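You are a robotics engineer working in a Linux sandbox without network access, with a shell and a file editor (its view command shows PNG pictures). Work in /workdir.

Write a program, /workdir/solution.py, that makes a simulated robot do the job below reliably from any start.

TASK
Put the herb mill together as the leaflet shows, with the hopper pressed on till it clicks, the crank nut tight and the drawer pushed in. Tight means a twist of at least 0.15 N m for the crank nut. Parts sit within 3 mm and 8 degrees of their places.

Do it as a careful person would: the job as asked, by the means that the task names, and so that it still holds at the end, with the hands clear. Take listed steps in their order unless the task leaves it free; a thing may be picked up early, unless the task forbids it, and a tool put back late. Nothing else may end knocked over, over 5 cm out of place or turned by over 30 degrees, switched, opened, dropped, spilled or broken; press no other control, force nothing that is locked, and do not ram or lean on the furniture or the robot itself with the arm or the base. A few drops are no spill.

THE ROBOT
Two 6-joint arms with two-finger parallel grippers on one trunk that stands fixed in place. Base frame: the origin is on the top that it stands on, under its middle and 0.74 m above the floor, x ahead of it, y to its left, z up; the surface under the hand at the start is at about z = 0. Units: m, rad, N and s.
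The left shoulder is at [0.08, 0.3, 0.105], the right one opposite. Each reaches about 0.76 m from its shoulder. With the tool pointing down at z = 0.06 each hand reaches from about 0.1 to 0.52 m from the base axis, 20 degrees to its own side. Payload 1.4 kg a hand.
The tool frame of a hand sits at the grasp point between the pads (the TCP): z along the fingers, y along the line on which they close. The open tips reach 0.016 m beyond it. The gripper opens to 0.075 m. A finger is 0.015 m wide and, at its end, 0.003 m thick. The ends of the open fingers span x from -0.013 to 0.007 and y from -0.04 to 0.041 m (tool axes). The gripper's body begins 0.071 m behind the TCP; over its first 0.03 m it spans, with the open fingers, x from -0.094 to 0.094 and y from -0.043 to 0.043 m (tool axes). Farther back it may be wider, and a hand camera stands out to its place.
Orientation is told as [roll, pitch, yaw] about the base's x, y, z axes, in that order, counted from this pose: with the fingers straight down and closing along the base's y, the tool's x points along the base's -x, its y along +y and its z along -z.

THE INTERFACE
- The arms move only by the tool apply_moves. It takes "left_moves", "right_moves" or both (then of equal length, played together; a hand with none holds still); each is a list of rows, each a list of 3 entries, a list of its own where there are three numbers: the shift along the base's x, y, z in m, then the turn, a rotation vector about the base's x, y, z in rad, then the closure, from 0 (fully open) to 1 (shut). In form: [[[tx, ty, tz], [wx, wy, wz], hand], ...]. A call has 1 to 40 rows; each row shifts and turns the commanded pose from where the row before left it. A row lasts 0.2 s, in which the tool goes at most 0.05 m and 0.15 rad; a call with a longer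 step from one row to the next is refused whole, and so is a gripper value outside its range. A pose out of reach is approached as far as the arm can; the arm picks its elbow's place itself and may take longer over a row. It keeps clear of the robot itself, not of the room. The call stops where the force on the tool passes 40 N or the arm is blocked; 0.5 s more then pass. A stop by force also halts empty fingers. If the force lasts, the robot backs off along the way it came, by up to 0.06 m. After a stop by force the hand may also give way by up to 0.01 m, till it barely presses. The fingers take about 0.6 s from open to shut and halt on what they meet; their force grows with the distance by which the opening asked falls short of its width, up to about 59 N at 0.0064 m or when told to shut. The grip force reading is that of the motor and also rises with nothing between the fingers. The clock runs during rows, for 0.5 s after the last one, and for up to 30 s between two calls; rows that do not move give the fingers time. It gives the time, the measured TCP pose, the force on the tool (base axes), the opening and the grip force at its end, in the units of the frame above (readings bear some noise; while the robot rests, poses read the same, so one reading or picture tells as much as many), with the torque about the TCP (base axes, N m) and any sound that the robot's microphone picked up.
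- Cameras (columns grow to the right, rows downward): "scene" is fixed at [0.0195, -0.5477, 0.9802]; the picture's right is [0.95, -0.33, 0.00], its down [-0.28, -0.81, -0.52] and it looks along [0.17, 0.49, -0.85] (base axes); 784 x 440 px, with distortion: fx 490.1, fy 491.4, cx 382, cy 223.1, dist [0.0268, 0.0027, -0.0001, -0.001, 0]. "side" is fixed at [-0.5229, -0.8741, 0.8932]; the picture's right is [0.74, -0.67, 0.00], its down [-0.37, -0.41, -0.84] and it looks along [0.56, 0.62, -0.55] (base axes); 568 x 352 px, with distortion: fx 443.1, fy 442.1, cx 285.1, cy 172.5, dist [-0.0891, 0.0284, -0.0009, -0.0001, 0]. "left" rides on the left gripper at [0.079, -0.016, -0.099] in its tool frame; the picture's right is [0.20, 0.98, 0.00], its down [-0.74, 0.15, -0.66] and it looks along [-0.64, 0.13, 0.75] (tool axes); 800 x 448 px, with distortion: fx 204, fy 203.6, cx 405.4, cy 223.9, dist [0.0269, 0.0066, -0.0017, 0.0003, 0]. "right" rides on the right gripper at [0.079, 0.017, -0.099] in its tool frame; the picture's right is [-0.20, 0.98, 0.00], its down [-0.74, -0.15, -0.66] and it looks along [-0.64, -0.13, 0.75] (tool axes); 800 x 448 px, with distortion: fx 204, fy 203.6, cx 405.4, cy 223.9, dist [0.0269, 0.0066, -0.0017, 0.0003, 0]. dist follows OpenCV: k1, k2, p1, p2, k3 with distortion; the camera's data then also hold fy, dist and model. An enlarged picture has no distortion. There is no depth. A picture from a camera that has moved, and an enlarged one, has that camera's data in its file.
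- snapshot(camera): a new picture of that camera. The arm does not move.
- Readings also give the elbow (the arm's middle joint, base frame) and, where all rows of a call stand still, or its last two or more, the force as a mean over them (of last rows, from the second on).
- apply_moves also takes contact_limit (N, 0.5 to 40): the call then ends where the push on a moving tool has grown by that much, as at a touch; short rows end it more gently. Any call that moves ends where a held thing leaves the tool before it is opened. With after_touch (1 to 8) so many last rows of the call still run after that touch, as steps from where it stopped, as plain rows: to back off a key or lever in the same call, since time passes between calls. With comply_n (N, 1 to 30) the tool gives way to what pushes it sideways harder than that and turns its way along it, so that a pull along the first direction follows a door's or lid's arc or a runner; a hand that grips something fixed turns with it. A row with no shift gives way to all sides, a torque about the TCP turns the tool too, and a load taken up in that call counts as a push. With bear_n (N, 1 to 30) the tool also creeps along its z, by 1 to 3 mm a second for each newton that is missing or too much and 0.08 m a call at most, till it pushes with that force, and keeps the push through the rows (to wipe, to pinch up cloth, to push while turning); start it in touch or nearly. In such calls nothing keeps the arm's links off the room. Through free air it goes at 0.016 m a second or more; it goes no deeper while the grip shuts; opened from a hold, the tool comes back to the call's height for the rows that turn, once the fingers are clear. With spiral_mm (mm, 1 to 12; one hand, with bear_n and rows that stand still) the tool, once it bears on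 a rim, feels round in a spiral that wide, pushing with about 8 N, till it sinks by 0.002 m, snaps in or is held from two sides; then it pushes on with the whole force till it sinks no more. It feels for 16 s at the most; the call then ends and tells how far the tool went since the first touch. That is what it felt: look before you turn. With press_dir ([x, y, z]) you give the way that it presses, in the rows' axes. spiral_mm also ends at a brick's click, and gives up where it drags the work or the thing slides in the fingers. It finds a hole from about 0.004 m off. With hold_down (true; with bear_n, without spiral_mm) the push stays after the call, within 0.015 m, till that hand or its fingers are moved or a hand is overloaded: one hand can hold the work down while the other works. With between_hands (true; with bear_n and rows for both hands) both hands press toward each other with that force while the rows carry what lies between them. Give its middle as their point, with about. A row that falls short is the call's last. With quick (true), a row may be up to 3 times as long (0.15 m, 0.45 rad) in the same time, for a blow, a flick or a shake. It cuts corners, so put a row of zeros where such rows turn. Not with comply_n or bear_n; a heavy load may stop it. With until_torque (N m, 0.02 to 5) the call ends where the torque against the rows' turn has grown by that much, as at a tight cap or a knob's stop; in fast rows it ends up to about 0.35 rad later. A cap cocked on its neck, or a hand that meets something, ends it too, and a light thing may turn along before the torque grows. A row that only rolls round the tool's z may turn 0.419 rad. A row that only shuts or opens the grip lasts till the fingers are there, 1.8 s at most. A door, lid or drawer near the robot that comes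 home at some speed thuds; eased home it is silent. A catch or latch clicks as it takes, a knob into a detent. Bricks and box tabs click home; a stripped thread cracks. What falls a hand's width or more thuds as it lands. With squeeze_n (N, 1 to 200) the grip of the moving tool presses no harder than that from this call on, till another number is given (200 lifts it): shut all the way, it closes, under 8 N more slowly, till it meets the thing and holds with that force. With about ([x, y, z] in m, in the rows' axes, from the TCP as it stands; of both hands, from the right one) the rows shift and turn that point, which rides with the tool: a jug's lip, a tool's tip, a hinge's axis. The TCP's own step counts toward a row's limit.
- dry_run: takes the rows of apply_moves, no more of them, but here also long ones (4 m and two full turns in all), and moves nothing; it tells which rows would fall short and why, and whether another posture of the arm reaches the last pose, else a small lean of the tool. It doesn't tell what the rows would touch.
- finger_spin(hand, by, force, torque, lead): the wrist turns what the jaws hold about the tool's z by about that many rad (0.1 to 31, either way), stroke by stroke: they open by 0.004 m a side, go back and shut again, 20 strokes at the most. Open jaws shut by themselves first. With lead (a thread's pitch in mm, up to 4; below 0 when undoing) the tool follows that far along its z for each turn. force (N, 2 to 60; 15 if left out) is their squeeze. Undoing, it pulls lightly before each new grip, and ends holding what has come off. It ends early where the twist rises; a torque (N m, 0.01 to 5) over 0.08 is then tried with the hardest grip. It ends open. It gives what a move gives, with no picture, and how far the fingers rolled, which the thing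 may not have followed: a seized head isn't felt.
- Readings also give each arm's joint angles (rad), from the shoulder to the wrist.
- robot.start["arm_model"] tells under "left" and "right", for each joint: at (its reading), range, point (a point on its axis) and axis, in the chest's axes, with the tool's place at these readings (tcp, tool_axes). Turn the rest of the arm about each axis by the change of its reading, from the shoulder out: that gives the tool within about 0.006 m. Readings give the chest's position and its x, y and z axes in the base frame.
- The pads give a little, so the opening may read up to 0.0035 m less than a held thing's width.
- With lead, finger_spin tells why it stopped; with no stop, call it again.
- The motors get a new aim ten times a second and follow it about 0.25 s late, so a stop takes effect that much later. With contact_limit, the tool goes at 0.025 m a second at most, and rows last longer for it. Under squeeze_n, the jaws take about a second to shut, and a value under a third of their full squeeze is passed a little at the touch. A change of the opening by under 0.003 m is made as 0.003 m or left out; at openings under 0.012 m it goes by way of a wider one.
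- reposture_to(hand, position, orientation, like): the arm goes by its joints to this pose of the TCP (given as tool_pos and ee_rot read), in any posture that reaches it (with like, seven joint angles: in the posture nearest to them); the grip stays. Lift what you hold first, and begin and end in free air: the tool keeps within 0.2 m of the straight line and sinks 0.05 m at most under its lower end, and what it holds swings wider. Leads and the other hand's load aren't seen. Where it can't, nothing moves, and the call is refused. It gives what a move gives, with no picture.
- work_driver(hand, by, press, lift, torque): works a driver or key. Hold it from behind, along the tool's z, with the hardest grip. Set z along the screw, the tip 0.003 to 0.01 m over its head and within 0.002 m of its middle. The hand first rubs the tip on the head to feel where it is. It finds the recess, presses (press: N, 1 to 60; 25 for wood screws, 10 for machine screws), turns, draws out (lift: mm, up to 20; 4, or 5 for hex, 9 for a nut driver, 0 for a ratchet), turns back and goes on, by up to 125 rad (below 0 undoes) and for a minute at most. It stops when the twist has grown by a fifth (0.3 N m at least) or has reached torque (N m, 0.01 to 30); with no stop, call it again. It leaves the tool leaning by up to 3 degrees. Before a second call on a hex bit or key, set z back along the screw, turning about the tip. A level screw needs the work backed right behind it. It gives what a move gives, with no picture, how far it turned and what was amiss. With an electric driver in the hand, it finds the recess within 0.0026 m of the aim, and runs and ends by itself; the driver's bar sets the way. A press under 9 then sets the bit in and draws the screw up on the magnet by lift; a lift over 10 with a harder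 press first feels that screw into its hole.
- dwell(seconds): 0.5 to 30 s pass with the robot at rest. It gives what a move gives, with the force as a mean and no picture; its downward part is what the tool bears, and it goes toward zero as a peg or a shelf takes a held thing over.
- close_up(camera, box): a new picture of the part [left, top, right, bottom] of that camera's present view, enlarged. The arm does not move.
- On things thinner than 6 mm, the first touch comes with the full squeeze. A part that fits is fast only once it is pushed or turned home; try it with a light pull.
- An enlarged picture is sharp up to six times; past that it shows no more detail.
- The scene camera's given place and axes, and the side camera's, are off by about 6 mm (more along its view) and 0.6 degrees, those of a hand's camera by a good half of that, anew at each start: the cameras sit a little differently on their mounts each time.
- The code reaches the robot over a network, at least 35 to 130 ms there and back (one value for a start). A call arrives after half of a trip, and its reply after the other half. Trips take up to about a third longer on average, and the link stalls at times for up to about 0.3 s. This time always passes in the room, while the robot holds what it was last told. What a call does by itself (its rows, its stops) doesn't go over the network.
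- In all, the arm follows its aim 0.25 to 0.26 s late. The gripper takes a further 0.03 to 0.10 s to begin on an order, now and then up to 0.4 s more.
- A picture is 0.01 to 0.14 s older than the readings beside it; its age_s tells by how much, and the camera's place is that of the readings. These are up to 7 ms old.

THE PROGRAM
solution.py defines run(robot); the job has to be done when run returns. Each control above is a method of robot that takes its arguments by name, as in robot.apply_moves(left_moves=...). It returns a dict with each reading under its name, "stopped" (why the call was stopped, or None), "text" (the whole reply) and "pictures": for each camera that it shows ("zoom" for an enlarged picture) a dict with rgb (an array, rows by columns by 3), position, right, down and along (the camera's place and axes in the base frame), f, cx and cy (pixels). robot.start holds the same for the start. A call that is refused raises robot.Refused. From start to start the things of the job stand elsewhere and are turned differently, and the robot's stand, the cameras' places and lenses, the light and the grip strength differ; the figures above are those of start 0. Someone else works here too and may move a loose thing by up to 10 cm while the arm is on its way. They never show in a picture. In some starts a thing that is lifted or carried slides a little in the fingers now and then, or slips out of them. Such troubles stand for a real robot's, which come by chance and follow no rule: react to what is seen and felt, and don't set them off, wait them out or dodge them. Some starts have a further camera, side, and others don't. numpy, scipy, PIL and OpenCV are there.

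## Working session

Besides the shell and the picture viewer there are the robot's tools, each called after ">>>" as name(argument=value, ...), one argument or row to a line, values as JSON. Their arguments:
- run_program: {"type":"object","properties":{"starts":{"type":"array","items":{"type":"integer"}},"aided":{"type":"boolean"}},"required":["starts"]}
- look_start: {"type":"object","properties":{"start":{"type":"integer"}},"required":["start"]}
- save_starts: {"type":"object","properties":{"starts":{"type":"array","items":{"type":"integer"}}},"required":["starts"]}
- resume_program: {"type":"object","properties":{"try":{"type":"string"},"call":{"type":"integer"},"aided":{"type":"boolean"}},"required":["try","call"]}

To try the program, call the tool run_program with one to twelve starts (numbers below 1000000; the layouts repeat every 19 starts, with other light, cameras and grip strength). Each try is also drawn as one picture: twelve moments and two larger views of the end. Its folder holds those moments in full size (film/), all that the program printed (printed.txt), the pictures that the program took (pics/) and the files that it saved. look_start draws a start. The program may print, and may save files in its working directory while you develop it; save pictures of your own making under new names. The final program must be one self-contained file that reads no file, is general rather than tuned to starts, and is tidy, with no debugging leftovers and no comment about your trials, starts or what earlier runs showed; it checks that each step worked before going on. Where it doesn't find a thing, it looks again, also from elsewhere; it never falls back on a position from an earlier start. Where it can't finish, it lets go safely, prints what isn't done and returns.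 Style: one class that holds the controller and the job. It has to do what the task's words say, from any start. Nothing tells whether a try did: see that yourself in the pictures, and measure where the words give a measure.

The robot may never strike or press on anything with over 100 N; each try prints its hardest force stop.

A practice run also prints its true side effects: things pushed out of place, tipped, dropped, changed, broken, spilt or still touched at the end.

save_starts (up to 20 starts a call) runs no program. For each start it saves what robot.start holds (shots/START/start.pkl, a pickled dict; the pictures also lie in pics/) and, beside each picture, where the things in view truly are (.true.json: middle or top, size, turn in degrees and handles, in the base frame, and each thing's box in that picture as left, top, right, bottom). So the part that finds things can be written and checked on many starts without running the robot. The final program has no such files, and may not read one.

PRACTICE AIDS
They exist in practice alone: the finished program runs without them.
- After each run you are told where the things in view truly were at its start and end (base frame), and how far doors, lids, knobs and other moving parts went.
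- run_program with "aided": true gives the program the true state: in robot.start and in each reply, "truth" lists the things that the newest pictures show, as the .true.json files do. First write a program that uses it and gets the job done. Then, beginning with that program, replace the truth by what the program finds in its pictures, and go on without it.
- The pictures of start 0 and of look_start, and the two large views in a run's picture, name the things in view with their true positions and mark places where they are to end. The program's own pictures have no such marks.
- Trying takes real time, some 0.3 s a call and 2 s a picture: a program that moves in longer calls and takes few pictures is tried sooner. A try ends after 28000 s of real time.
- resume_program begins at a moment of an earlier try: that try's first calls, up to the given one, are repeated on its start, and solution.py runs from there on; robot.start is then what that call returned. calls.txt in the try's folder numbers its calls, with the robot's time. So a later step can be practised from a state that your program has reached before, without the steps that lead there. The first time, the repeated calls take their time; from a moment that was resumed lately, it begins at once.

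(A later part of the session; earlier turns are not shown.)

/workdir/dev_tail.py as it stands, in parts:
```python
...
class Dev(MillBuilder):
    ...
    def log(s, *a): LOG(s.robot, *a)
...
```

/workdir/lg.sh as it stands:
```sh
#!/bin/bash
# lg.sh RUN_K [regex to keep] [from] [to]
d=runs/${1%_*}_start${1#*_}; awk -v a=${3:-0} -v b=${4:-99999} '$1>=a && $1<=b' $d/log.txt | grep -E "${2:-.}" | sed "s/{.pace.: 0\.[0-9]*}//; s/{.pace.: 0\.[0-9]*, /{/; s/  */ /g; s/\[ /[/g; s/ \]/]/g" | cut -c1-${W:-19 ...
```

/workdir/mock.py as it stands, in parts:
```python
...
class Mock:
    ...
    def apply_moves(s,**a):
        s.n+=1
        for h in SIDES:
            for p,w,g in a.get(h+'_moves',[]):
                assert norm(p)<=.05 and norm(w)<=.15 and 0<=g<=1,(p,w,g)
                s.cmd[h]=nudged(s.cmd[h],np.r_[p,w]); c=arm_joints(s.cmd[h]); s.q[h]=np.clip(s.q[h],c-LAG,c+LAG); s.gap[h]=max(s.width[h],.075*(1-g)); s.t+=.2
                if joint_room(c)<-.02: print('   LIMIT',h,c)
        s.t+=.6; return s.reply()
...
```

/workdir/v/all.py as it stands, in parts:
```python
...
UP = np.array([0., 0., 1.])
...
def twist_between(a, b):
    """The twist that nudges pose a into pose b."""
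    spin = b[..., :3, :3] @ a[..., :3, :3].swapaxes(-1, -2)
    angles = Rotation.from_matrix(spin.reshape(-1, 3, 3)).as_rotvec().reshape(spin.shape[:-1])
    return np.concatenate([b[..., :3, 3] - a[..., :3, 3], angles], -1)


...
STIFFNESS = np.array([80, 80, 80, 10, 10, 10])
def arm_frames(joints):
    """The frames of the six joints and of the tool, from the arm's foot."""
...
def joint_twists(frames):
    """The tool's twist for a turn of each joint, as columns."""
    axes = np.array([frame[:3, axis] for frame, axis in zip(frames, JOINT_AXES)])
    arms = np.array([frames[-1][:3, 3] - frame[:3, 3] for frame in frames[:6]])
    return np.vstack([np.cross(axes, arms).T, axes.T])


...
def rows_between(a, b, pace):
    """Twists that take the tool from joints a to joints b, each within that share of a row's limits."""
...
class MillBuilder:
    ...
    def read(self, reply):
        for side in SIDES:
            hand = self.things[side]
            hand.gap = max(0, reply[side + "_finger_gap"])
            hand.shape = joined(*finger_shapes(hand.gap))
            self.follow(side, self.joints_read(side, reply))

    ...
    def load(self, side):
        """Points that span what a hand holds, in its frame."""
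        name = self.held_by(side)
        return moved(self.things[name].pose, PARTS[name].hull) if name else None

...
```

```bash
cd /workdir && cat src/a_geometry*
```

```text
"""Puts the herb mill together with two soft, imprecise arms.

Every thing is a small model whose edges are matched in the hand cameras' pictures. One Kalman filter
turns those matches into the things' poses and into a calibration of both arms. Each part is then picked,
lined up over its seat under the eyes of both cameras, let down and checked, in the leaflet's order.

Poses are 4 x 4 matrices, and a twist is a shift and a rotation vector about a pose's own origin.
Most helpers take stacks of either. Units are metres and radians.
"""
from contextlib import suppress
from functools import partial
from itertools import islice
from types import SimpleNamespace as Record

import cv2
import numpy as np
from numpy.linalg import norm
from scipy.linalg import block_diag
from scipy.spatial.distance import cdist
from scipy.spatial.transform import Rotation

PI = np.pi
X, Y, Z = 0, 1, 2
UP = np.array([0., 0., 1.])


# ---------------------------------------------------------------- poses

def shift(*where):
    """A translation, given as one vector or as x, y and z."""
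    p = np.asarray(where[0], float) if len(where) == 1 else np.stack(np.broadcast_arrays(*where), -1)
    pose = np.tile(np.eye(4), p.shape[:-1] + (1, 1))
    pose[..., :3, 3] = p
    return pose


def turn(axis, angle):
    """A rotation about the X, Y or Z axis."""
    pose = np.tile(np.eye(4), np.shape(angle) + (1, 1))
    i, j = (axis + 1) % 3, (axis + 2) % 3
    pose[..., i, i] = pose[..., j, j] = np.cos(angle)
    pose[..., j, i] = np.sin(angle)
    pose[..., i, j] = -np.sin(angle)
    return pose


def inverse(pose):
    back = pose.copy()
    back[..., :3, :3] = pose[..., :3, :3].swapaxes(-1, -2)
    back[..., :3, 3:] = -back[..., :3, :3] @ pose[..., :3, 3:]
    return back


def moved(pose, points):
    points = np.asarray(points, float)
    origin = pose[..., :3, 3] if points.ndim == 1 else pose[..., None, :3, 3]
    return points @ pose[..., :3, :3].swapaxes(-1, -2) + origin


def nudged(pose, twist):
    twist = np.asarray(twist, float)
    out = shift(pose[..., :3, 3] + twist[..., :3])
    spin = Rotation.from_rotvec(twist[..., 3:].reshape(-1, 3)).as_matrix()
    out[..., :3, :3] = spin.reshape(twist.shape[:-1] + (3, 3)) @ pose[..., :3, :3]
    return out


def swivelled(pose, point, angle):
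    """The pose turned about the vertical through a point."""
    return shift(point) @ turn(Z, angle) @ shift(-point) @ pose


def twist_between(a, b):
    """The twist that nudges pose a into pose b."""
    spin = b[..., :3, :3] @ a[..., :3, :3].swapaxes(-1, -2)
    angles = Rotation.from_matrix(spin.reshape(-1, 3, 3)).as_rotvec().reshape(spin.shape[:-1])
    return np.concatenate([b[..., :3, 3] - a[..., :3, 3], angles], -1)


def lever(arm):
    """The matrix that carries a twist over to a point that lies further on by the vector arm."""
    matrix = np.eye(6)
    matrix[:3, 3:] = np.cross(arm, np.eye(3))
    return matrix


def unit(v):
    return v / (norm(v, axis=-1, keepdims=True) + 1e-12)


def spread(*deviations):
    return np.diag(np.square(deviations))


def pose_from(position, axes):
    pose = shift(position)
    pose[:3, :3] = Rotation.from_matrix(axes).as_matrix()
    return pose


def heading(pose):
    return np.arctan2(pose[..., 1, 0], pose[..., 0, 0])


def wrapped(angle, period=2 * PI):
    return (angle + period / 2) % period - period / 2


def every(*choices):
    """All combinations of the choices, one flat array for each."""
    return [grid.ravel() for grid in np.meshgrid(*choices, indexing="ij")]


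def best_of(ratings, poses):
    """The best rating along the first axis, and the pose that has it."""
    return ratings.max(0), poses[ratings.argmax(0), np.arange(ratings.shape[1])]


def thinned(count, most):
    return np.linspace(0, count - 1, min(count, most)).astype(int)


# ---------------------------------------------------------------- the arm

SIDES = ("left", "right")
OTHER = {"left": "right", "right": "left"}
FEET = {"left": shift(.06, .3, 0), "right": shift(.06, -.3, 0)}
SHOULDER = np.array([.02, 0, .1052])
UPPER_ARM, FOREARM, ELBOW_CRANK, WRIST = .264, .245, .06, .0739
WRIST_TO_TCP = np.array([.044, 0, .1664])
JOINT_AXES = (Z, Y, Y, Y, X, Z)
JOINT_RANGE = np.array([[-2.5, -1.536, .5, -1.536, -1.536, -2.06], [2.5, 2.06, 3.054, 1.536, 1.536, 2.06]])
FINGERS_DOWN = turn(Y, PI)
FULL_GAP = .075
LAG, LOAD_LAG = np.array([.007, .019, .015, .015, .014, .013]), np.array([0, .07, .06, 0, 0, 0])
BACKLASH = np.array([-.003, -.001, -.001, -.002, -.004, -.0035])
DRIFT = .004
STIFFNESS = np.array([80, 80, 80, 10, 10, 10])


def arm_frames(joints):
    """The frames of the six joints and of the tool, from the arm's foot."""
    links = ([0, 0, 0], SHOULDER, [0, 0, UPPER_ARM], [-ELBOW_CRANK, 0, FOREARM], [0, 0, WRIST], [0, 0, 0])
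    frames = [np.eye(4)]
    for i, link in enumerate(links):
        frames.append(frames[-1] @ shift(link) @ turn(JOINT_AXES[i], joints[..., i]))
    return frames[1:] + [frames[-1] @ shift(WRIST_TO_TCP)]


def arm_joints(tool):
    """The joints for a tool pose. Out of reach, the elbow comes out below its range."""
    wrist = moved(tool, -WRIST_TO_TCP)
    swing = np.arctan2(wrist[..., Y], wrist[..., X])
    axes = turn(Z, -swing) @ tool
    pitch = np.arctan2(axes[..., X, Z], axes[..., Z, Z]) % (2 * PI)
    out = np.hypot(wrist[..., X], wrist[..., Y]) - SHOULDER[X] - WRIST * np.sin(pitch)
    up = wrist[..., Z] - SHOULDER[Z] - WRIST * np.cos(pitch)
    fore = np.hypot(FOREARM, ELBOW_CRANK)
    cosine = (out ** 2 + up ** 2 - UPPER_ARM ** 2 - fore ** 2) / (2 * UPPER_ARM * fore)
    bend = np.arccos(np.clip(cosine, -1, 1))
    shoulder = np.arctan2(out, up) - np.arctan2(fore * np.sin(bend), UPPER_ARM + fore * np.cos(bend))
    elbow = bend + np.arctan2(ELBOW_CRANK, FOREARM)
    return np.stack([swing, shoulder, elbow, pitch - shoulder - elbow, -np.arcsin(np.clip(axes[..., Y, Z], -1, 1)),
                     np.arctan2(axes[..., Y, X], axes[..., Y, Y])], -1)


def joint_room(joints):
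    return np.minimum(joints - JOINT_RANGE[0], JOINT_RANGE[1] - joints).min(-1)


def joint_twists(frames):
    """The tool's twist for a turn of each joint, as columns."""
    axes = np.array([frame[:3, axis] for frame, axis in zip(frames, JOINT_AXES)])
    arms = np.array([frames[-1][:3, 3] - frame[:3, 3] for frame in frames[:6]])
    return np.vstack([np.cross(axes, arms).T, axes.T])


def overhang(joints):
    """How far the hand hangs out beyond each joint, about its mean; the links sag in proportion."""
    pitch = np.cumsum(joints[..., 1:4], -1)
    links = np.sin(pitch) * [UPPER_ARM, FOREARM, .15] - [.08, .22, .04]
    out = np.zeros(joints.shape)
    out[..., 1:4] = np.cumsum(links[..., ::-1], -1)[..., ::-1]
    return out


def rows_between(a, b, pace):
    """Twists that take the tool from joints a to joints b, each within that share of a row's limits."""
    def steps(count):
        poses = arm_frames(np.linspace(a, b, count + 1))[-1]
        return twist_between(poses[:-1], poses[1:])

    rough = steps(6)
    longest = max(norm(rough[:, :3], axis=1).max() / .05, norm(rough[:, 3:], axis=1).max() / .15)
    return steps(int(6 * longest / pace) + 1)
```

```bash
cd /workdir && for k in 38 48 54 39 41; do echo "== $k"; W=230 ./lg.sh 043_$k '.' | awk '/STEP press_hopper/{p=1} p{print} /(SETBACK|END) press_hopper/{if(p){exit}}' | grep -v match | tail -12; done
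```

```text
== 38
 218 332.7 fingers left 19.0 -> 18.1 N 0.1
 219 335.3 drive left by [-77.7 -105.6 -15.] to [318.1 22.8 178.3] err [-1.6 0.1 1.6 -0.5 -1.1 -0.8] dq [-3.7 -4.9 -1.7 5.4 -2.4 -1.7] F [3.6 -1.5 3.5] Mz -0.03 
 221 338.1 drive left by [24.7 -24.2 -34.4] to [342.6 -1.3 145.] err [-2.3 -1.6 -0.1 0.5 -5.8 -8.5] dq [-8.1 -4.4 6.8 -6.1 -2.8 3.4] F [-1.1 -1.6 2.7] Mz 0.06 
 223 339.8 drive left by [15.2 -11.4 -18.7] to [355.9 -14.6 126.6] err [-2.5 -0.1 -2.1 5.8 5.4 -8.8] dq [-3.3 0.5 3.5 3.8 4. 4.] F [-3. 3.1 -2.1] Mz -0.01 
 224 340.9 drive left by [2.5 0.1 2.1] to [355.9 -14.6 126.6] err [0.8 0.4 0.3 -1.6 -0. 0.1] dq [2.8 -0. -0.3 -0.9 2.7 1.1] F [-1.7 2.8 -1.4] Mz -0.06 
 226 342.1 drive left by [1.5 -2.8 -5.] to [358.8 -17.4 122.6] err [0.8 0.6 0.7 -1.5 -2.5 2.1] dq [2. -1.7 0.6 -1.7 -0.6 0.5] F [-3.6 2.7 -0.8] Mz -0.01 
 228 348.7 REPLY ['stops so far: 1', 'stopped in row 10 (left hand): the arm was blocked (hand on something outside); the commanded pose is now the measured one']
 229 350.0 REPLY ['stops so far: 1']
 229 350.0 drive left by [0.6 0.8 7.3] to [359.6 -16.8 126.4] err [0.3 0.6 -5.8 9.1 9.5 4.4] dq [0.8 11.7 2.6 -1.1 -2.1 -2.8] F [-0.5 -0.9 -1.7] Mz 0.03 {'free': False}
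 230 353.0 REPLY ['stops so far: 1']
 230 353.0 drive left by [-41. 39.6 58.8] to [319. 23.4 179.4] err [-4.5 2.1 -10.4 27.2 24.2 -11.8] dq [-3.9 9.4 13.1 13.6 5. 7.] F [0.3 0.6 -3.1] Mz -0.02 
 230 353.0 SETBACK press_hopper Setback("the hopper doesn't click") ['press_hopper']
== 48
 255 340.8 drive left by [-0.8 0.9 -4.4] to [287.2 -113.2 135.4] err [1. -1.4 2.1 -2.4 -0.9 -1.] dq [1.6 2.5 -9.9 3.7 2. 1.9] F [-2.8 4.3 -2.2] Mz -0.02 
 257 342.4 drive left by [17.1 -8.5 -15.3] to [306.3 -124.6 122.4] err [0.1 1.4 -0. 3.2 -0.9 2.7] dq [0.4 -2.6 2.4 2.6 -3. 0.3] F [-2.3 4.8 -1.2] Mz 0.08 
 259 343.6 drive left by [3.2 -3. -3.1] to [310.3 -127.1 119.6] err [-0.6 0.6 -1.2 1.5 1.3 2.9] dq [-1.4 0.2 2.7 0.8 -3.1 -3.6] F [-2.3 4.6 -1.5] Mz 0.05 
 260 344.6 drive left by [0.6 -0.6 1.2] to [310.3 -127.1 119.6] err [0.8 -2. 1.9 -4.3 -1.6 -2.2] dq [0.5 3. -8.7 0.3 2.3 1.7] F [-1.8 4.8 -1.] Mz 0.08 
 261 345.6 drive left by [-0.8 2. -1.9] to [310.3 -127.1 119.6] err [0.7 -0.9 0.9 -4.3 1.5 -4.] dq [2.8 0.4 -2.6 -2.1 7.3 1.8] F [1.2 -4.9 0.3] Mz -0.07 
 262 346.6 drive left by [-0.7 0.9 -0.9] to [310.3 -127.1 119.6] err [1.1 0.5 0. -3.2 1.6 4.7] dq [2.8 0. 0. -0.3 0.1 -3.9] F [2.6 -4.2 0.1] Mz -0.08 
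 263 350.9 REPLY ['stops so far: 1', 'stopped in row 16 (left hand): the arm was blocked (hand on something outside); the commanded pose is now the measured one']
 264 352.3 REPLY ['stops so far: 1']
 264 352.3 drive left by [1. -7.8 9.3] to [311.4 -126.5 122.6] err [-1.1 3.5 -4.3 14.7 2.5 0.4] dq [-0.3 -2.1 12.6 2.7 -2.5 2.7] F [-1.4 3.6 -0.5] Mz 0.06 {'free': False}
 265 355.1 REPLY ['stops so far: 1']
 265 355.1 drive left by [-58.4 31.6 41.6] to [251.9 -91.4 159.9] err [-2.6 3.6 -4.1 19.8 6.2 -9.3] dq [-1.9 -5.1 10.2 12.5 6.3 5.3] F [1.8 -4.2 1.] Mz -0.11 
 265 355.1 SETBACK press_hopper Setback("the hopper doesn't click") ['press_hopper']
== 54
 217 304.5 fingers right 19.0 -> 18.5 N 0.1
 218 306.8 drive right by [-26.5 96.6 -77.1] to [336.6 50.7 169.6] err [0.8 -1.2 0.2 -1.1 0.3 -2.4] dq [-3.3 -1.1 -0.2 2.4 -0.4 -1.] F [3.3 3. 2.1] Mz 0.0 
 220 309.4 drive right by [21.7 32.4 -27.9] to [358.8 81.9 140.7] err [-1. -0.2 0.5 2.5 0.1 2.1] dq [0.5 -4.1 4.2 -2.1 -2.2 0.4] F [-2. -4.7 -1.7] Mz 0.05 
 222 311.1 drive right by [13.4 16.8 -16.8] to [370.9 99. 124.7] err [0.4 -0.6 -2. -3.5 2.7 0.6] dq [-1.8 3.4 0.8 0.4 -1.9 -1.6] F [-3.6 -5.4 -0.9] Mz 0.02 
 224 312.4 drive right by [2.8 3.9 -1.8] to [373.5 102.7 121.3] err [1.6 0.1 -0. 0.1 -0. 0.7] dq [-3.1 4.2 -5.4 1.2 -3. -2.3] F [-3. -4.3 -1.5] Mz 0.02 
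 225 313.4 drive right by [-1.6 -0.1 0.] to [373.5 102.7 121.3] err [1. 0.4 0.6 -0.2 -3.5 -1.3] dq [-0.1 1.9 -3.8 -0. 2.7 -1.6] F [3.7 4.3 1.3] Mz 0.05 
 227 320.5 REPLY ['stops so far: 1', 'stopped in row 11 (right hand): the arm was blocked (hand on something outside); the commanded pose is now the measured one']
 228 321.8 REPLY ['stops so far: 1']
 228 321.8 drive right by [3.4 5. 8.] to [374.5 103.1 124.9] err [-0.8 -1.7 -5.8 -18. 4.7 -1.] dq [1.9 7.2 2.8 7.2 6.7 -4.4] F [-3.6 -3.7 -1.1] Mz -0.07 {'free': False}
 229 324.8 REPLY ['stops so far: 1']
 229 324.8 drive right by [-36.3 -50. 51.4] to [337.4 51.4 170.5] err [-6.3 -1.8 -10.9 -33.5 16.7 13.8] dq [10.4 6.7 12.5 17.7 2. -8.8] F [2.3 4.4 1.8] Mz -0.06 
 229 324.8 SETBACK press_hopper Setback("the hopper doesn't click") ['press_hopper']
== 39
 220 305.7 STEP press_hopper
 221 309.2 drive right by [-75.8 -192.2 99.] to [249.3 -302.1 259.4] err [2.6 0.3 3.6 -5.4 -27. 4.1] dq [6.8 -8.8 0.3 -18.5 5.8 -1.3] F [1.3 1.6 -3.] Mz -0.06 
 222 310.2 fingers left 19.0 -> 18.2 N 0.2
 223 312.7 drive left by [-177.6 -40. -25.3] to [318.3 -78.3 168.2] err [1.1 1.3 2.5 0.7 -0.8 6.4] dq [2.4 -1.6 -8.2 10.4 -3.8 -1.6] F [3.3 -4.6 2.3] Mz -0.07 
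 224 312.7 SETBACK press_hopper Setback("the hopper isn't where it was") ['press_hopper', 'reach_to']
== 41
 349 495.4 drive right by [4. -2.9 -1.5] to [370.6 188.5 140.1] err [4.1 -1.4 0.9 0.2 1.4 -4.3] dq [-8.4 4.2 -10.2 6.3 -4.1 -1.6] F [-4. -7. -3.3] Mz -0.04 
 351 497.0 drive right by [10. 15.2 -16.4] to [385.3 203.4 124.2] err [0.9 0.8 0.7 7.5 -4.9 -4.7] dq [0.5 -1.3 5. -12. 4.5 2.9] F [-4.4 -7.2 -2.4] Mz -0.04 
 353 498.2 drive right by [1.2 0.5 -5.3] to [388.3 206.3 120.9] err [1.1 -1.4 -0. 2.4 0.1 -0.8] dq [-3.4 -4.7 9.2 -6.5 -2.8 -0.5] F [-3.6 -6.5 -3.1] Mz -0.05 
 354 499.3 drive right by [-1.1 1.4 0.] to [388.3 206.3 120.9] err [-4.1 0.9 -0.3 -4.1 6.2 8.2] dq [5.5 -1.4 -1. 9.1 -4.3 0.9] F [-2.9 -7.4 -0.9] Mz 0.09 
 355 500.5 drive right by [4.1 -0.9 0.3] to [388.3 206.3 120.9] err [0.7 2.2 3. 11.3 -9.2 0.2] dq [1.6 -1.7 0.6 -13.4 2.7 -0.9] F [-3.3 -5.8 -2.2] Mz 0.02 
 356 501.6 drive right by [-0.7 -2.2 -3.] to [388.3 206.3 120.9] err [0.3 -0.9 -1. -3. -1.8 -3.4] dq [0.1 -0.8 4.3 -1.8 4.7 -0.2] F [-4.6 -8.2 -2.3] Mz -0.02 
 357 506.1 REPLY ['stops so far: 1', 'stopped in row 17 (right hand): the arm was blocked (hand on something outside); the commanded pose is now the measured one']
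 358 507.3 REPLY ['stops so far: 1']
 358 507.3 drive right by [0.5 2. 8.4] to [388.7 205.5 122.9] err [-0.3 -2.1 -6.5 -10.6 11. -21.] dq [1.7 7.3 2.7 8.5 14.8 17.7] F [5.5 7.1 0.7] Mz 0.05 {'free': False}
 359 510.3 REPLY ['stops so far: 1']
 359 510.3 drive right by [-44.4 -43.5 51.6] to [343.9 159.9 168.1] err [-7.3 -4.9 -10.1 -26.5 36.7 -9.9] dq [5.7 1.3 9.2 35.8 -1.5 25.8] F [3.7 4.9 2.1] Mz 0.05 
 359 510.3 SETBACK press_hopper Setback("the hopper doesn't click") ['press_hopper']
```

```bash
cd /workdir && sed -n 225,232p runs/043_start38/calls.txt | cut -c1-600; ls runs/043_start38 | head -30; for k in 39 40 41; do echo "== $k"; W=200 ./lg.sh 043_$k 'snap|click|blocked|press_hopper'; done; grep -l "blocked" runs/*/log.txt runs/*/printed.txt 2>/dev/null | head -30
```

```text
225 341.0 s close_up
226 342.1 s apply_moves
227 345.6 s apply_moves
228 348.7 s apply_moves
229 350.0 s apply_moves
230 353.0 s apply_moves
231 354.3 s apply_moves
232 357.6 s apply_moves
calls.txt
ck_fithopper_149.pkl
ck_fitring_67.pkl
ck_fitspindle_107.pkl
ck_press_hopper_216.pkl
ck_press_hopper_236.pkl
ck_press_hopper_260.pkl
ck_set_up_base_11.pkl
film
film.png
log.txt
moves.pkl
ov
pics
printed.txt
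solution.py
== 39
 220 305.7 STEP press_hopper
 224 312.7 SETBACK press_hopper Setback("the hopper isn't where it was") ['press_hopper', 'reach_to']
 230 325.7 STEP press_hopper
 241 347.4 REPLY ['heard: snap', 'stops so far: 1', 'stopped in row 12 (left hand): the arm was blocked (hand on something outside); the commanded pose is now the measured one']
 243 351.7 END press_hopper
== 40
 352 457.1 STEP press_hopper
 363 476.1 REPLY ['heard: snap', 'stops so far: 1', 'stopped in row 10 (right hand): the arm was blocked (hand on something outside); the commanded pose is now the measured one']
 365 480.4 END press_hopper
== 41
 342 481.0 STEP press_hopper
 357 506.1 REPLY ['stops so far: 1', 'stopped in row 17 (right hand): the arm was blocked (hand on something outside); the commanded pose is now the measured one']
 359 510.3 SETBACK press_hopper Setback("the hopper doesn't click") ['press_hopper']
 372 551.8 STEP press_hopper
 387 580.6 REPLY ['heard: snap', 'stops so far: 2', 'stopped in row 12 (right hand): the arm was blocked (hand on something outside); the commanded pose is now the measured one']
 389 584.9 END press_hopper
runs/043_start38/log.txt
runs/043_start39/log.txt
runs/043_start40/log.txt
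runs/043_start41/log.txt
runs/043_start48/log.txt
runs/043_start54/log.txt
```

```bash
cd /workdir && for k in 43 52; do echo "== $k"; W=230 ./lg.sh 043_$k '.' | grep -v '  match\| match ' | grep -n "can't get there" -B7 -A14 | head -26 | cut -d- -f2-; done
```

```text
== 43
 112 189.4 drive left by [-0.5 -0.7 1.2] to [302.4 6.1 99.9] err [0. 1.3 -0.7 2.2 4.4 -1.] dq [3.1 0.6 1.6 2.3 2.8 3.6] F [2.9 -1.7 -0.6] Mz 0.04 {'free': np.True_}
 114 189.4 WATCH ring h 14.5 -> 13.5 aside 0.7 off [0.3 0.5 -1. 2.7 4.5 -0.2] sd [0.2 0.2 0.2 3.6 3.8 3.5] gap 46.8 
 115 190.8 drive left by [-0.4 -0.4 -8.] to [302.4 6.1 90.9] err [0.5 -0.5 1.2 -4.2 0.3 2.9] dq [1.4 -0.2 -4.3 1.7 2.5 -2.2] F [5.2 -3.3 -0.3] Mz -0.08 {'free': False}
 117 190.8 WATCH ring h 5.5 -> 6.2 aside 0.8 off [0.2 -0.7 0.7 -2.8 1.2 2.8] sd [0.2 0.2 0.2 4.1 4.3 4.1] gap 46.8 
 118 192.1 drive left by [-0.3 0.6 -9.2] to [302.4 6. 82.4] err [-0.6 0.5 3.4 -3.8 -0.4 0.8] dq [0.8 -7.1 -3.4 7.5 2.1 -0.6] F [3.9 -4.3 1.2] Mz 0.06 {'free': False}
 120 192.1 WATCH ring h -3.0 -> 0.3 aside 0.5 off [-0.3 0.2 3.3 -2.3 -0.9 3.4] sd [0.2 0.2 0.2 4.1 4.3 4.1] gap 46.8 
 121 194.2 REPLY ["left hand out of reach, approached as far as the arm can: row 1 (row 1: the arm can't take that pose from this posture; short by 0.0 m and 0.052 rad)"]
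88: 121 194.2 SETBACK fit ring Setback("the left arm can't get there") ['fit', 'insert', 'let_go', 'fingers', 'fingers', 'send']
 121 194.2 FREE left ring gap 55.8
 122 196.2 drive left by [0. 0. 23.] to [302.9 6.9 108.8] err [0.2 -1.6 13. -3.4 -2.1 -0.4] dq [-1.7 3.5 -56.1 48.7 0.3 -1.5] F [-3.9 3.8 -2.7] Mz -0.01 {'free': False}
 123 200.5 drive left by [-157.2 105.1 -57.3] to [145.9 110.4 64.5] err [0.8 -3.6 -0.6 25.4 12.5 22.3] dq [3.7 45.5 -35.9 21.8 2.5 -18.7] F [1.7 -3.2 -0.1] Mz 0.04 
 125 200.5 HELD ring False gap 55.8 [-144.8 103.6 -21.4] tilt 16/0 yaw 61/-86.0
 126 202.2 drive left by [-0.8 4.1 -23.3] to [145.9 110.4 40.5] err [0.4 -1.9 1.8 6.4 7.1 14.9] dq [4.3 15.5 -21.6 16.4 3.8 -10.9] F [1.3 -3.7 1.] Mz 0.06 {'free': False}
 127 203.4 drive left by [-0.4 1.9 -10.8] to [145.9 110.4 31.5] err [0.7 -2.4 2.9 -3.6 -2. 4.1] dq [-0.1 2.1 -14.5 9.2 -1.1 -4.2] F [1.4 -1.8 1.1] Mz 0.02 {'free': False}
 128 204.4 fingers left 56.0 -> 55.8 N 0.1
 129 206.6 drive left by [-7.8 1. 39.2] to [138.6 109.7 72.7] err [-0.6 -1.1 -0.3 1.8 5.5 15.8] dq [1.8 9.5 -7.2 3.6 3.7 -14.5] F [1. 1.1 -2.5] Mz -0.04 
 131 207.7 fingers left 64.8 -> 64.7 N 0.1
 132 209.9 drive left by [-7.7 0.9 39.2] to [130.7 108.6 112.2] err [-0.2 -1.1 0.1 -2.4 0.7 5.9] dq [-0.2 2.8 -3. -0.8 0.9 -6.4] F [1.5 0.5 -2.8] Mz -0.04 {'free': False}
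 133 212.3 drive left by [-0. -0. 80.] to [130.5 107.5 192.3] err [-0.9 2.1 4.6 -17.3 -2.1 4.3] dq [1.1 -17.4 -6. 6.9 1.8 -3.9] F [0.4 1.3 -3.2] Mz -0.07 
 133 212.3 FREE right None gap 74.9
 134 213.2 fingers right 83.9 -> 74.9 N 0.0
 135 215.6 drive right by [0. 0. 110.] to [425.1 -170.5 191.7] err [-1.3 0.8 0.4 -2.5 5.5 -0.7] dq [3.1 0.3 -2.6 5.8 2.4 4.] F [-0.6 0.4 -2.4] Mz -0.06 
== 52
 217 319.9 drive left by [3.4 2.4 -21.2] to [316.8 57.8 135.9] err [0.2 0.1 0.1 0. 4.6 -3.3] dq [2.8 3.1 -4.7 4.8 5.8 3.9] F [-0.9 -0.5 0.7] Mz -0.01 {'free': False}
 219 319.9 WATCH hopper h 14.5 -> 14.0 aside 0.6 off [0.2 0.4 -0.5 0.1 3.7 -2.8] sd [0.3 0.3 0.3 3.3 3.3 37.4] gap 3.3 tip [-1.5 0.9 162.] yaw 121
 220 321.5 drive left by [-0.4 -0.5 -8.6] to [316.6 57.8 126.9] err [-0.8 0.2 1.4 3.2 1.8 -2.9] dq [-1.3 -0.1 -6.4 9.9 -0.1 2.] F [0.2 0.8 1.8] Mz -0.06 {'free': False}
 222 321.5 WATCH hopper h 5.5 -> 6.7 aside 0.8 off [-0.7 0.1 1.2 3.3 5. 0.3] sd [0.3 0.3 0.2 3.2 3.2 37.5] gap 3.3 tip [-1.5 0.8 162.] yaw 121
 223 322.9 drive left by [0.4 0.1 -9.8] to [316.5 57.9 118.6] err [-1.3 0.9 4. -2.6 -0.7 1.6] dq [0. -9. -6.2 13. 0.4 -2.1] F [2.3 -1.3 2.7] Mz -0.02 {'free': False}
 225 322.9 WATCH hopper h -3.0 -> 1.1 aside 1.0 off [-0.9 -0.1 4.1 -2.9 -2.7 1.9] sd [0.3 0.3 0.3 3.2 3.2 37.6] gap 3.3 tip [-1.5 0.8 162.] yaw 121
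 226 325.1 REPLY ["left hand out of reach, approached as far as the arm can: row 1 (row 1: the arm can't take that pose from this posture; short by 0.0 m and 0.052 rad)"]
168: 226 325.1 SETBACK fit hopper Setback("the left arm can't get there") ['fit', 'insert', 'let_go', 'fingers', 'fingers', 'send']
 226 325.1 FREE left hopper gap 12.3
 227 328.9 drive left by [0.3 0.3 114.9] to [315.8 59.1 237.5] err [4.9 -3.8 1. 4.1 21.8 -9.9] dq [9.6 45.3 -61.3 34.2 20. 11.4] F [-3. 1.7 -2.8] Mz 0.04 {'free': False}
 228 332.5 drive right by [-24.1 -154.4 198.8] to [301.6 -299.8 409.6] err [-3.6 -1.3 3.6 -0.6 -11.3 -4.4] dq [-5.5 -7.1 -9.4 5.2 -0.7 -1.1] F [0.1 0.8 -3.7] Mz 0.04 
 229 338.6 drive left by [-96.2 -240.5 -137.4] to [224.6 -185.1 101.3] err [4.4 -6.1 2.9 13.4 8.2 -4.8] dq [6.4 57.6 -111.8 69.3 8.7 8.4] F [-1.5 7.6 -0.9] Mz -0.09 
 229 338.6 FREE right None gap 20.9
 230 344.0 drive left by [21.6 490.2 157.5] to [250.6 299. 261.7] err [4.8 1.3 1.8 -1.4 12. -8.4] dq [15. 29.6 -24.6 7.1 15.1 17.9] F [0.6 -0.6 3.2] Mz -0.01 
 231 346.2 drive right by [-45. 2. -158.1] to [252.8 -299.7 257.2] err [0.3 -0.9 -0.4 -5.6 0.1 0.7] dq [-0.1 0.2 1.9 -2. 4. -4.] F [1.1 -1.9 3.7] Mz 0.06 
 232 349.7 drive right by [47.8 334. -79.1] to [300.9 33.4 177.7] err [-0.5 0.7 -2.8 -12.5 2.5 5.1] dq [2.2 7.9 -2.6 3.8 0.6 -5.8] F [1.1 -0.8 2.6] Mz 0.09 
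 234 353.5 drive left by [162.6 -148.2 -120.4] to [417.7 152.4 142.6] err [3.9 -2.9 1. 32.1 2.1 -5.6] dq [-16.1 33.7 -50.7 30.7 -30.5 -1.4] F [-4.5 2.5 -2.3] Mz 0.04 
 235 353.5 STEP fit hopper
 236 355.3 drive left by [-0. 0. 50.] to [421.8 148.8 193.4] err [1.2 -0.8 1.2 -0.9 9.2 -3.2] dq [1.4 18.9 -33.4 23.1 5.5 3.3] F [-6. 2.6 -4.8] Mz 0.06 
 237 358.9 drive left by [-172.5 151. 67.1] to [250.6 299. 261.7] err [2.6 -0.3 -1.4 -10.3 -5.4 -6.2] dq [13. 0.2 9.6 -15. 19.8 8.9] F [0.7 -0.8 2.9] Mz -0.1 
 238 360.4 drive right by [0. 0. 20.] to [299.8 34.1 193.7] err [1. 1.7 2.8 14.6 -4.1 -4.] dq [-0.1 -0.5 -2. -8.9 0.4 6.4] F [1.1 0.1 -2.5] Mz 0.06 
 239 363.8 drive right by [-48.1 -335.4 60.7] to [252.8 -299.7 257.2] err [-0.8 3.7 -0.1 18.1 -1.4 12.5] dq [-0.3 -3.9 2.7 -0.2 -22.1 1.1] F [0.4 1.9 -3.1] Mz -0.06 
```

```bash
cd /workdir && cat > t_tmp.py <<'E'
import pickle,numpy as np,re
np.set_printoptions(precision=3,suppress=True,linewidth=200)
for k,call in ((43,118),(52,223)):
    m=pickle.load(open(f'runs/043_start{k}/moves.pkl','rb'))
    calls=[int(l.split()[0]) for l in open(f'runs/043_start{k}/log.txt') if ' drive ' in l]
    i=calls.index(call)
    for j in range(i-2,i+5):
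        s,r0,a0,s0,r1,a1,s1,e,kw=m[j]
        print(k,calls[j],s,'read0',r0,'aim0-r',a0-r0,'aim1-r1',a1-r1)
E
python3 t_tmp.py; grep -h "out of reach" runs/0[34]*/log.txt | cut -c1-260 | head -30
```

```text
43 112 left read0 [-0.852  0.376  1.462  1.127 -0.011 -0.143] aim0-r [ 0.003 -0.036 -0.026  0.008  0.01   0.008] aim1-r1 [-0.011 -0.034  0.007 -0.018  0.008  0.005]
43 115 left read0 [-0.858  0.375  1.463  1.126 -0.01  -0.143] aim0-r [-0.01  -0.038  0.011 -0.02   0.009  0.007] aim1-r1 [-0.011 -0.034  0.012 -0.019 -0.015 -0.016]
43 118 left read0 [-0.859  0.373  1.494  1.091 -0.014 -0.153] aim0-r [-0.011 -0.036  0.013 -0.021 -0.016 -0.016] aim1-r1 [-0.011 -0.03   0.012 -0.025 -0.015  0.011]
43 122 left read0 [-0.858  0.371  1.52   1.067 -0.014 -0.144] aim0-r [-0.01  -0.033  0.009 -0.02  -0.014  0.01 ] aim1-r1 [-0.009 -0.037  0.031 -0.04  -0.013  0.011]
43 123 left read0 [-0.858  0.372  1.377  1.206 -0.014 -0.145] aim0-r [-0.009 -0.037  0.031 -0.04  -0.013  0.011] aim1-r1 [-0.014 -0.069  0.046 -0.015  0.01   0.029]
43 126 left read0 [-1.249 -0.077  2.148  1.089 -0.149  0.068] aim0-r [-0.015 -0.072  0.048 -0.015  0.008  0.027] aim1-r1 [-0.017 -0.064  0.051 -0.044 -0.018  0.032]
43 127 left read0 [-1.251 -0.08   2.238  0.979 -0.155  0.073] aim0-r [-0.017 -0.064  0.051 -0.044 -0.018  0.032] aim1-r1 [-0.013 -0.053  0.047 -0.04  -0.014  0.028]
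52 217 left read0 [-0.761 -0.006  1.743  0.899 -0.02   0.026] aim0-r [ 0.012 -0.027  0.011 -0.03   0.008  0.017] aim1-r1 [ 0.007  0.008  0.016 -0.035 -0.025  0.01 ]
52 220 left read0 [-0.757  0.01   1.81   0.831 -0.034  0.034] aim0-r [ 0.008  0.008  0.015 -0.032 -0.025  0.013] aim1-r1 [-0.006  0.008  0.019 -0.042 -0.021 -0.008]
52 223 left read0 [-0.768  0.011  1.837  0.803 -0.039  0.024] aim0-r [-0.005  0.006  0.021 -0.042 -0.022 -0.005] aim1-r1 [-0.005 -0.019  0.02  -0.048 -0.021 -0.004]
52 227 left read0 [-0.766  0.     1.872  0.771 -0.038  0.024] aim0-r [-0.007 -0.025  0.016 -0.038 -0.021 -0.007] aim1-r1 [-0.    -0.032  0.043 -0.041 -0.007  0.   ]
52 228 right read0 [ 0.234  0.09   1.468  1.35  -0.548  0.178] aim0-r [ 0.003  0.013 -0.013  0.018 -0.02   0.007] aim1-r1 [-0.004 -0.007 -0.016 -0.016  0.016 -0.013]
52 229 left read0 [-0.743  0.12   1.268  1.275 -0.011  0.047] aim0-r [-0.001 -0.032  0.045 -0.042 -0.007 -0.   ] aim1-r1 [-0.016 -0.037  0.096 -0.11  -0.033 -0.018]
52 230 left read0 [-1.236  0.696  0.984  0.967 -0.001  0.084] aim0-r [-0.016 -0.037  0.096 -0.11  -0.033 -0.018] aim1-r1 [-0.008 -0.049  0.044 -0.017 -0.039 -0.028]
  68  174.0 REPLY ['left hand out of reach, approached as far as the arm can: row 12 (row 12: joint 4 at its end (1 is at the shoulder); short by 0.005 m and 0.105 rad)']
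 121  194.2 REPLY ["left hand out of reach, approached as far as the arm can: row 1 (row 1: the arm can't take that pose from this posture; short by 0.0 m and 0.052 rad)"]
 226  325.1 REPLY ["left hand out of reach, approached as far as the arm can: row 1 (row 1: the arm can't take that pose from this posture; short by 0.0 m and 0.052 rad)"]
```

```bash
cd /workdir && for k in 40 41 39 38; do echo "== $k"; W=230 ./lg.sh 043_$k '.' | grep -v '  match\| match ' | grep -n "something is in" -B5 -A3 | head -9 | cut -d- -f2-; done
```

```text
== 40
 654 778.0 NUT 3 None h 6.2 [0.341, 0.095, 0.161]
 656 781.3 REPLY ['stops so far: 1']
 656 781.3 fingers right 39.5 -> 39.2 N 0.0
 657 786.7 REPLY ['stops so far: 1']
 657 786.7 drive right by [143. 299.9 -61.6] to [398.8 3.2 188.6] err [0.5 -3.5 -1.6 -20.5 -50.3 -13.1] dq [4.3 -58. 83.1 -81. 42.5 23.] F [-6.9 -1.6 -2.7] Mz -0.04 
629: 657 786.7 SETBACK tighten_nut Setback("something is in the right arm's way") ['tighten_nut', 'reach_to', 'travel', 'drive', 'drive']
 657 786.7 FREE left None gap 44.0
 658 787.9 REPLY ['stops so far: 1']
 658 787.9 fingers left 53.0 -> 53.0 N 0.1
== 41
 676 905.3 NUT 8 None h 6.1 [0.388, 0.215, 0.161]
 678 909.0 REPLY ['stops so far: 2']
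 678 909.0 fingers right 39.5 -> 39.7 N 0.0
 679 913.8 REPLY ['stops so far: 2']
 679 913.8 drive right by [160.9 402.4 -64.2] to [425.7 99. 188.9] err [5.7 3.6 -3.7 -34.8 -28.6 3.5] dq [10.2 96.2 -186.5 110.7 42.3 -28.4] F [-6.4 -3.6 -3.8] Mz -0.08 
684: 679 913.8 SETBACK tighten_nut Setback("something is in the right arm's way") ['tighten_nut', 'reach_to', 'travel', 'drive', 'drive']
 679 913.8 FREE left None gap 43.8
 680 915.0 REPLY ['stops so far: 2']
 680 915.0 fingers left 52.8 -> 52.8 N 0.1
== 39
 394 504.3 REPLY ['stops so far: 1']
 394 504.3 drive right by [239.5 291.2 151.4] to [367.5 -133.9 204.7] err [0.6 -3.7 -2. -16.4 -20. -5.9] dq [-2.4 -17.7 23.2 -22.2 20.5 1.8] F [-4.8 -1.7 -3.3] Mz 0.05 
 395 504.3 HELD crank True gap 21.3 [-5. 0.5 -3.4] tilt 8/4 yaw -89/-90.0
 396 512.0 REPLY ['stops so far: 1']
 396 512.0 drive left by [71.8 6.2 -18.] to [293.7 -36.5 150.1] err [-11.1 -9. -0.1 -45.7 35.4 -77.7] dq [5.7 -1.6 17.5 -36.3 97.7 22.] F [1.7 -3.7 1.7] Mz 0.0 
367: 396 512.0 SETBACK fit crank Setback("something is in the left arm's way") ['fit', 'insert', 'bring', 'face', 'face', 'take_vantage', 'drive', 'drive']
 396 512.0 FREE left None gap 18.2
 397 514.0 REPLY ['stops so far: 1']
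 397 514.0 drive left by [-0. -0. 40.] to [282.6 -45.5 190.] err [6.5 -3.2 13.3 -53.7 -33.4 9.2] dq [10. -17.2 6.1 -51.3 3.6 -3.7] F [-1.5 -0.7 -2.4] Mz 0.01 
== 38
```

```bash
cd /workdir && cat mock.py core.py | head -70; cat > t_tmp.py <<'E'
from core import *
import pickle,glob
np.set_printoptions(precision=3,suppress=True,linewidth=200)
for k in (38,48,54,39,40,41):
    m=pickle.load(open(f'runs/043_start{k}/moves.pkl','rb'))
    L=open(f'runs/043_start{k}/log.txt').read().split('\n')
    calls=[int(l.split()[0]) for l in L if ' drive ' in l]
    for l in L:
        if 'blocked' in l:
            c=int(l.split()[0]); i=max(j for j,x in enumerate(calls) if x<c)
            s,r0,a0,s0,r1,a1,s1,e,kw=m[i]
            fr=arm_frames(r1); J=joint_twists(fr); out=[]
            F=[15,25,30,35,40][c-calls[i]-1]
            d=J[:3].T@(-F*UP)/STIFFNESS
            t=twist_between(fr[-1],arm_frames(a1+d)[-1])
            print(k,'snap' in l,l.split('stopped in ')[1][:7],'F',F,'tilt %.0f'%np.degrees(np.arccos(-fr[-1][2,2])),'dq',d,'dx %.3f rot %.2f'%(norm(t[:3]),norm(t[3:])),'rows',len(rows_between(a1,a1+d*[1,.4,1/6,1/7,1/8][c-calls[i]-1],.2)), 'after',m[i+1][1]-r1)
E
python3 t_tmp.py
```

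```text
from core import *
NAME={'base':'mill base','ring':'ring burr','spindle':'burr spindle','hopper':'mill hopper','bush':'bearing bush','lid':'hopper lid','crank':'mill crank','nut':'crank nut','drawer':'mill drawer'}
MID={'base':(0,-.013,.035),'ring':(0,0,.012),'spindle':(0,0,.0565),'hopper':(0,0,.03),'bush':(0,0,.0094),'lid':(0,0,.0105),'crank':(.0375,0,.017),'nut':(0,0,.007),'drawer':(0,0,.0187)}
def true_bench(k):
    b=[t for t in truth(k) if t['name']=='parts board']; c=np.mean([t['centre'] for t in b],0)
    return shift(c[0],c[1],0)@turn(Z,np.radians(b[0]['yaw']+90))
def true_pose(t,n,B=None):
    R=turn(Z,np.radians(t.get('yaw',0))); tilt=np.radians(t.get('tilt',0))
    if tilt>1: R=R@turn(Y,tilt)
    elif tilt and B is not None:
        p=moved(inverse(B),t['centre']); e=np.array([p[0],abs(p[1])-.29])/BOARD_HALF
        d=np.array([np.sign(e[0]),0,0]) if abs(e[0])>abs(e[1]) else np.array([0,np.sign(e[1])*np.sign(p[1]),0])
        R=nudged(R,np.r_[0,0,0,np.cross(UP,d)*tilt])
    return shift(t['centre'])@R@shift(-np.array(MID[n]))
class Mock:
    class Refused(Exception): pass
    def __init__(s,k):
        s.start=pickle.load(open(f'/workdir/shots/{k%19}/start.pkl','rb')); s.q={h:MillBuilder.joints_read(h,s.start) for h in SIDES}
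        s.cmd={h:arm_frames(s.q[h])[-1] for h in SIDES}; s.gap={h:.075 for h in SIDES}; s.n=0; s.t=0; s.width={h:0 for h in SIDES}
    def reply(s):
        r={'stopped':None,'text':'','t':s.t}
        for h in SIDES:
            T=FEET[h]@arm_frames(s.q[h])[-1]@inverse(FINGERS_DOWN); r[h+'_tool_pos']=T[:3,3]; r[h+'_ee_rot']=Rotation.from_matrix(T[:3,:3]).as_euler('xyz'); r[h+'_finger_gap']=s.gap[h]; r[h+'_ft_force']=[0,0,0]
        return r
    def apply_moves(s,**a):
        s.n+=1
        for h in SIDES:
            for p,w,g in a.get(h+'_moves',[]):
                assert norm(p)<=.05 and norm(w)<=.15 and 0<=g<=1,(p,w,g)
                s.cmd[h]=nudged(s.cmd[h],np.r_[p,w]); c=arm_joints(s.cmd[h]); s.q[h]=np.clip(s.q[h],c-LAG,c+LAG); s.gap[h]=max(s.width[h],.075*(1-g)); s.t+=.2
                if joint_room(c)<-.02: print('   LIMIT',h,c)
        s.t+=.6; return s.reply()
    def snapshot(s,camera): s.n+=1; return {'pictures':s.start['pictures']}
    def close_up(s,camera,box): s.n+=1; return {'pictures':{'zoom':s.start['pictures'][camera]}}
def restore(pat):
    f=sorted(glob.glob('/workdir/runs/'+pat))[-1]; k=int(f.split('start')[1].split('/')[0].split('_')[0]); b=MillBuilder(Mock(k)); fresh=b.things
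    b.__dict__.update(pickle.load(open(f,'rb')))
    for n,t in b.things.items():
        if n in PARTS and t.shape: t.shape=PARTS[n].shape
        if n in SIDES:
            for key,v in vars(fresh[n]).items(): t.__dict__.setdefault(key,v)
            b.robot.q[n]=t.reading.copy(); b.robot.cmd[n]=arm_frames(t.aim)[-1]; b.robot.gap[n]=t.gap
    return b
import glob,os,json,pickle,time,sys
exec(compile(''.join(open(f).read() for f in sorted(glob.glob('/workdir/src/*.py'))),'/workdir/v/all.py','exec'))
open('/workdir/v/all.py','w').write(''.join(open(f).read() for f in sorted(glob.glob('/workdir/src/*.py'))))
np.set_printoptions(precision=4,suppress=True,linewidth=170)
def load(f):
    p=json.load(open(f[:-4]+'.json')); p['rgb']=cv2.imread(f)[...,::-1].copy(); return p
def camT(p):
    T=shift(p['position']); T[:3,:3]=Rotation.from_matrix(np.array([p['right'],p['down'],p['along']]).T).as_matrix(); return T
def runpics(run):
    d=sorted(glob.glob('/workdir/runs/'+run+'*'))[0]
    return sorted([f for f in glob.glob(f'{d}/pics/*.png') if not os.path.basename(f).startswith('000')],key=lambda f:int(os.path.basename(f).split('_')[0]))
def grid(ims,cols,name='v/a.png',w=None):
    if w: ims=[cv2.resize(i,(w,int(w*.56)),interpolation=cv2.INTER_AREA) for i in ims]
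    ims=list(ims)
    while len(ims)%cols: ims.append(ims[0]*0)
    cv2.imwrite(name,np.vstack([np.hstack(ims[i:i+cols]) for i in range(0,len(ims),cols)]))
def truth(k):
    out=[]
    for f in glob.glob(f'/workdir/shots/{k%19}/pics/000_*.true.json'):
        for t in json.load(open(f))['things']:
            if not any(t['name']==o['name'] and t['centre']==o['centre'] for o in out): out.append(t)
    return out
def drawfit(v,fits,text=''):
    im=v.rgb[...,::-1].copy()
    for fit in fits:
        if fit is None: continue
        for u in pixels(v,moved(fit.pose,fit.marks.points)): cv2.circle(im,tuple(int(round(a*16)) for a in np.clip(u,-99,9999)),18,(255,255,0) if fit.score>.3 else (255,0,255),-1,cv2.LINE_AA,4)
38 False row 10  F 25 tilt 45 dq [ 0.     0.13   0.121  0.343 -0.003  0.001] dx 0.156 rot 0.57 rows 8 after [-0.002  0.012 -0.004  0.005  0.    -0.006]
38 False row 10  F 25 tilt 44 dq [ 0.     0.13   0.12   0.339 -0.005  0.002] dx 0.139 rot 0.52 rows 8 after [-0.003  0.004 -0.001  0.02  -0.005  0.   ]
38 False row 10  F 25 tilt 44 dq [ 0.     0.13   0.12   0.339 -0.002  0.001] dx 0.145 rot 0.52 rows 8 after [0.002 0.003 0.003 0.007 0.005 0.001]
48 False row 16  F 15 tilt 57 dq [ 0.     0.087  0.074  0.229  0.063 -0.002] dx 0.117 rot 0.39 rows 14 after [ 0.001 -0.005  0.019  0.014 -0.015 -0.011]
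48 False row 16  F 15 tilt 50 dq [ 0.     0.087  0.075  0.229  0.022 -0.   ] dx 0.105 rot 0.36 rows 14 after [-0.001  0.025 -0.02  -0.004 -0.002  0.009]
48 False row 16  F 15 tilt 50 dq [ 0.     0.087  0.075  0.227  0.023 -0.001] dx 0.112 rot 0.38 rows 13 after [ 0.001 -0.001  0.006  0.011  0.006 -0.001]
48 False row 16  F 15 tilt 50 dq [ 0.     0.087  0.075  0.227  0.023 -0.001] dx 0.104 rot 0.35 rows 13 after [ 0.001  0.018 -0.009 -0.018  0.001  0.009]
48 False row 16  F 15 tilt 50 dq [ 0.     0.088  0.075  0.228  0.023 -0.001] dx 0.104 rot 0.35 rows 14 after [-0.001  0.023 -0.02  -0.003 -0.002  0.008]
48 False row 16  F 15 tilt 49 dq [ 0.     0.087  0.074  0.225  0.024 -0.001] dx 0.111 rot 0.38 rows 13 after [-0.001 -0.008  0.011  0.006 -0.001 -0.   ]
54 False row 11  F 25 tilt 53 dq [ 0.     0.153  0.129  0.412  0.009 -0.   ] dx 0.196 rot 0.66 rows 10 after [ 0.001 -0.012  0.028 -0.005  0.008  0.009]
54 False row 16  F 15 tilt 52 dq [ 0.     0.091  0.077  0.244  0.007 -0.001] dx 0.113 rot 0.38 rows 14 after [ 0.002  0.003  0.009  0.003 -0.009  0.004]
54 False row 16  F 15 tilt 53 dq [ 0.     0.092  0.077  0.247  0.006 -0.   ] dx 0.132 rot 0.41 rows 14 after [-0.     0.012  0.014 -0.043 -0.001 -0.005]
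39 True row 12  F 25 tilt 56 dq [0.    0.158 0.132 0.435 0.017 0.003] dx 0.208 rot 0.71 rows 10 after [ 0.     0.017 -0.016  0.017  0.011 -0.005]
40 True row 10  F 25 tilt 54 dq [ 0.     0.143  0.121  0.346 -0.118 -0.007] dx 0.181 rot 0.65 rows 9 after [-0.001  0.017  0.001 -0.014 -0.008 -0.   ]
41 False row 17  F 15 tilt 56 dq [ 0.     0.11   0.079  0.256 -0.028  0.004] dx 0.154 rot 0.49 rows 15 after [-0.002  0.012 -0.013  0.025 -0.005 -0.003]
41 True row 12  F 25 tilt 56 dq [ 0.     0.184  0.132  0.428 -0.042  0.005] dx 0.217 rot 0.72 rows 11 after [-0.001 -0.008  0.016  0.018 -0.004  0.015]
```

```bash
cd /workdir && cat > solution.py <<'E'
import numpy as np
np.set_printoptions(precision=4,suppress=True,linewidth=200)
def run(robot):
    def show(tag,r,h='left'):
        print(tag,'t',r['t'],r[h+'_tool_pos'],r[h+'_ee_rot'],r[h+'_joint angles'] if h+'_joint angles' in r else list(r), [l for l in r['text'].split('\n') if not l.startswith(('t:','left_','right_','chest'))] if 'text' in r else '')
    r=robot.start; show('start',r)
    def go(d,n=2):
        return robot.apply_moves(left_moves=[[[x/n for x in d],[0,0,0],0]]*n+[[[0,0,0],[0,0,0],0]]*2)
    a=go([-.08,0,.02]); show('moved',a); b=go([.08,0,-.02]); show('back',b)
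    r0=robot.start
    try:
        r=robot.reposture_to(hand='left',position=list(r0['left_tool_pos']),orientation=list(r0['left_ee_rot']),like=list(r0['left_joint angles'])); show('repost',r)
    except robot.Refused as e: print('refused',e)
    a=go([-.08,0,.02]); show('moved',a); b=go([.08,0,-.02]); show('back',b)
    for k in range(2):
        try:
            r=robot.reposture_to(hand='left',position=[.4,.3,.12],orientation=[0,-.1,0]); show('repost',r)
        except robot.Refused as e: print('refused',e)
        a=go([-.08,0,.02]); show('moved',a); b=go([.08,0,-.02]); show('back',b)
    a=go([-.08,0,.02]); show('moved',a)
    for p,o in (([.32,.3,.14],[0,-.1,0]),([.325,.3,.14],[0,-.1,0]),([.32,.3,.14],[0,-.13,0]),([.3,.3,.3],[0,-.9,0]),([.3,.3,.3],[0,-.9,.02])):
        try:
            r=robot.reposture_to(hand='left',position=p,orientation=o,like=list(a['left_joint angles'])); show('repost %s %s'%(p,o),r)
            show('still',go([0,0,0]))
        except robot.Refused as e: print('refused',e)
E
```

```text
(no output)
```

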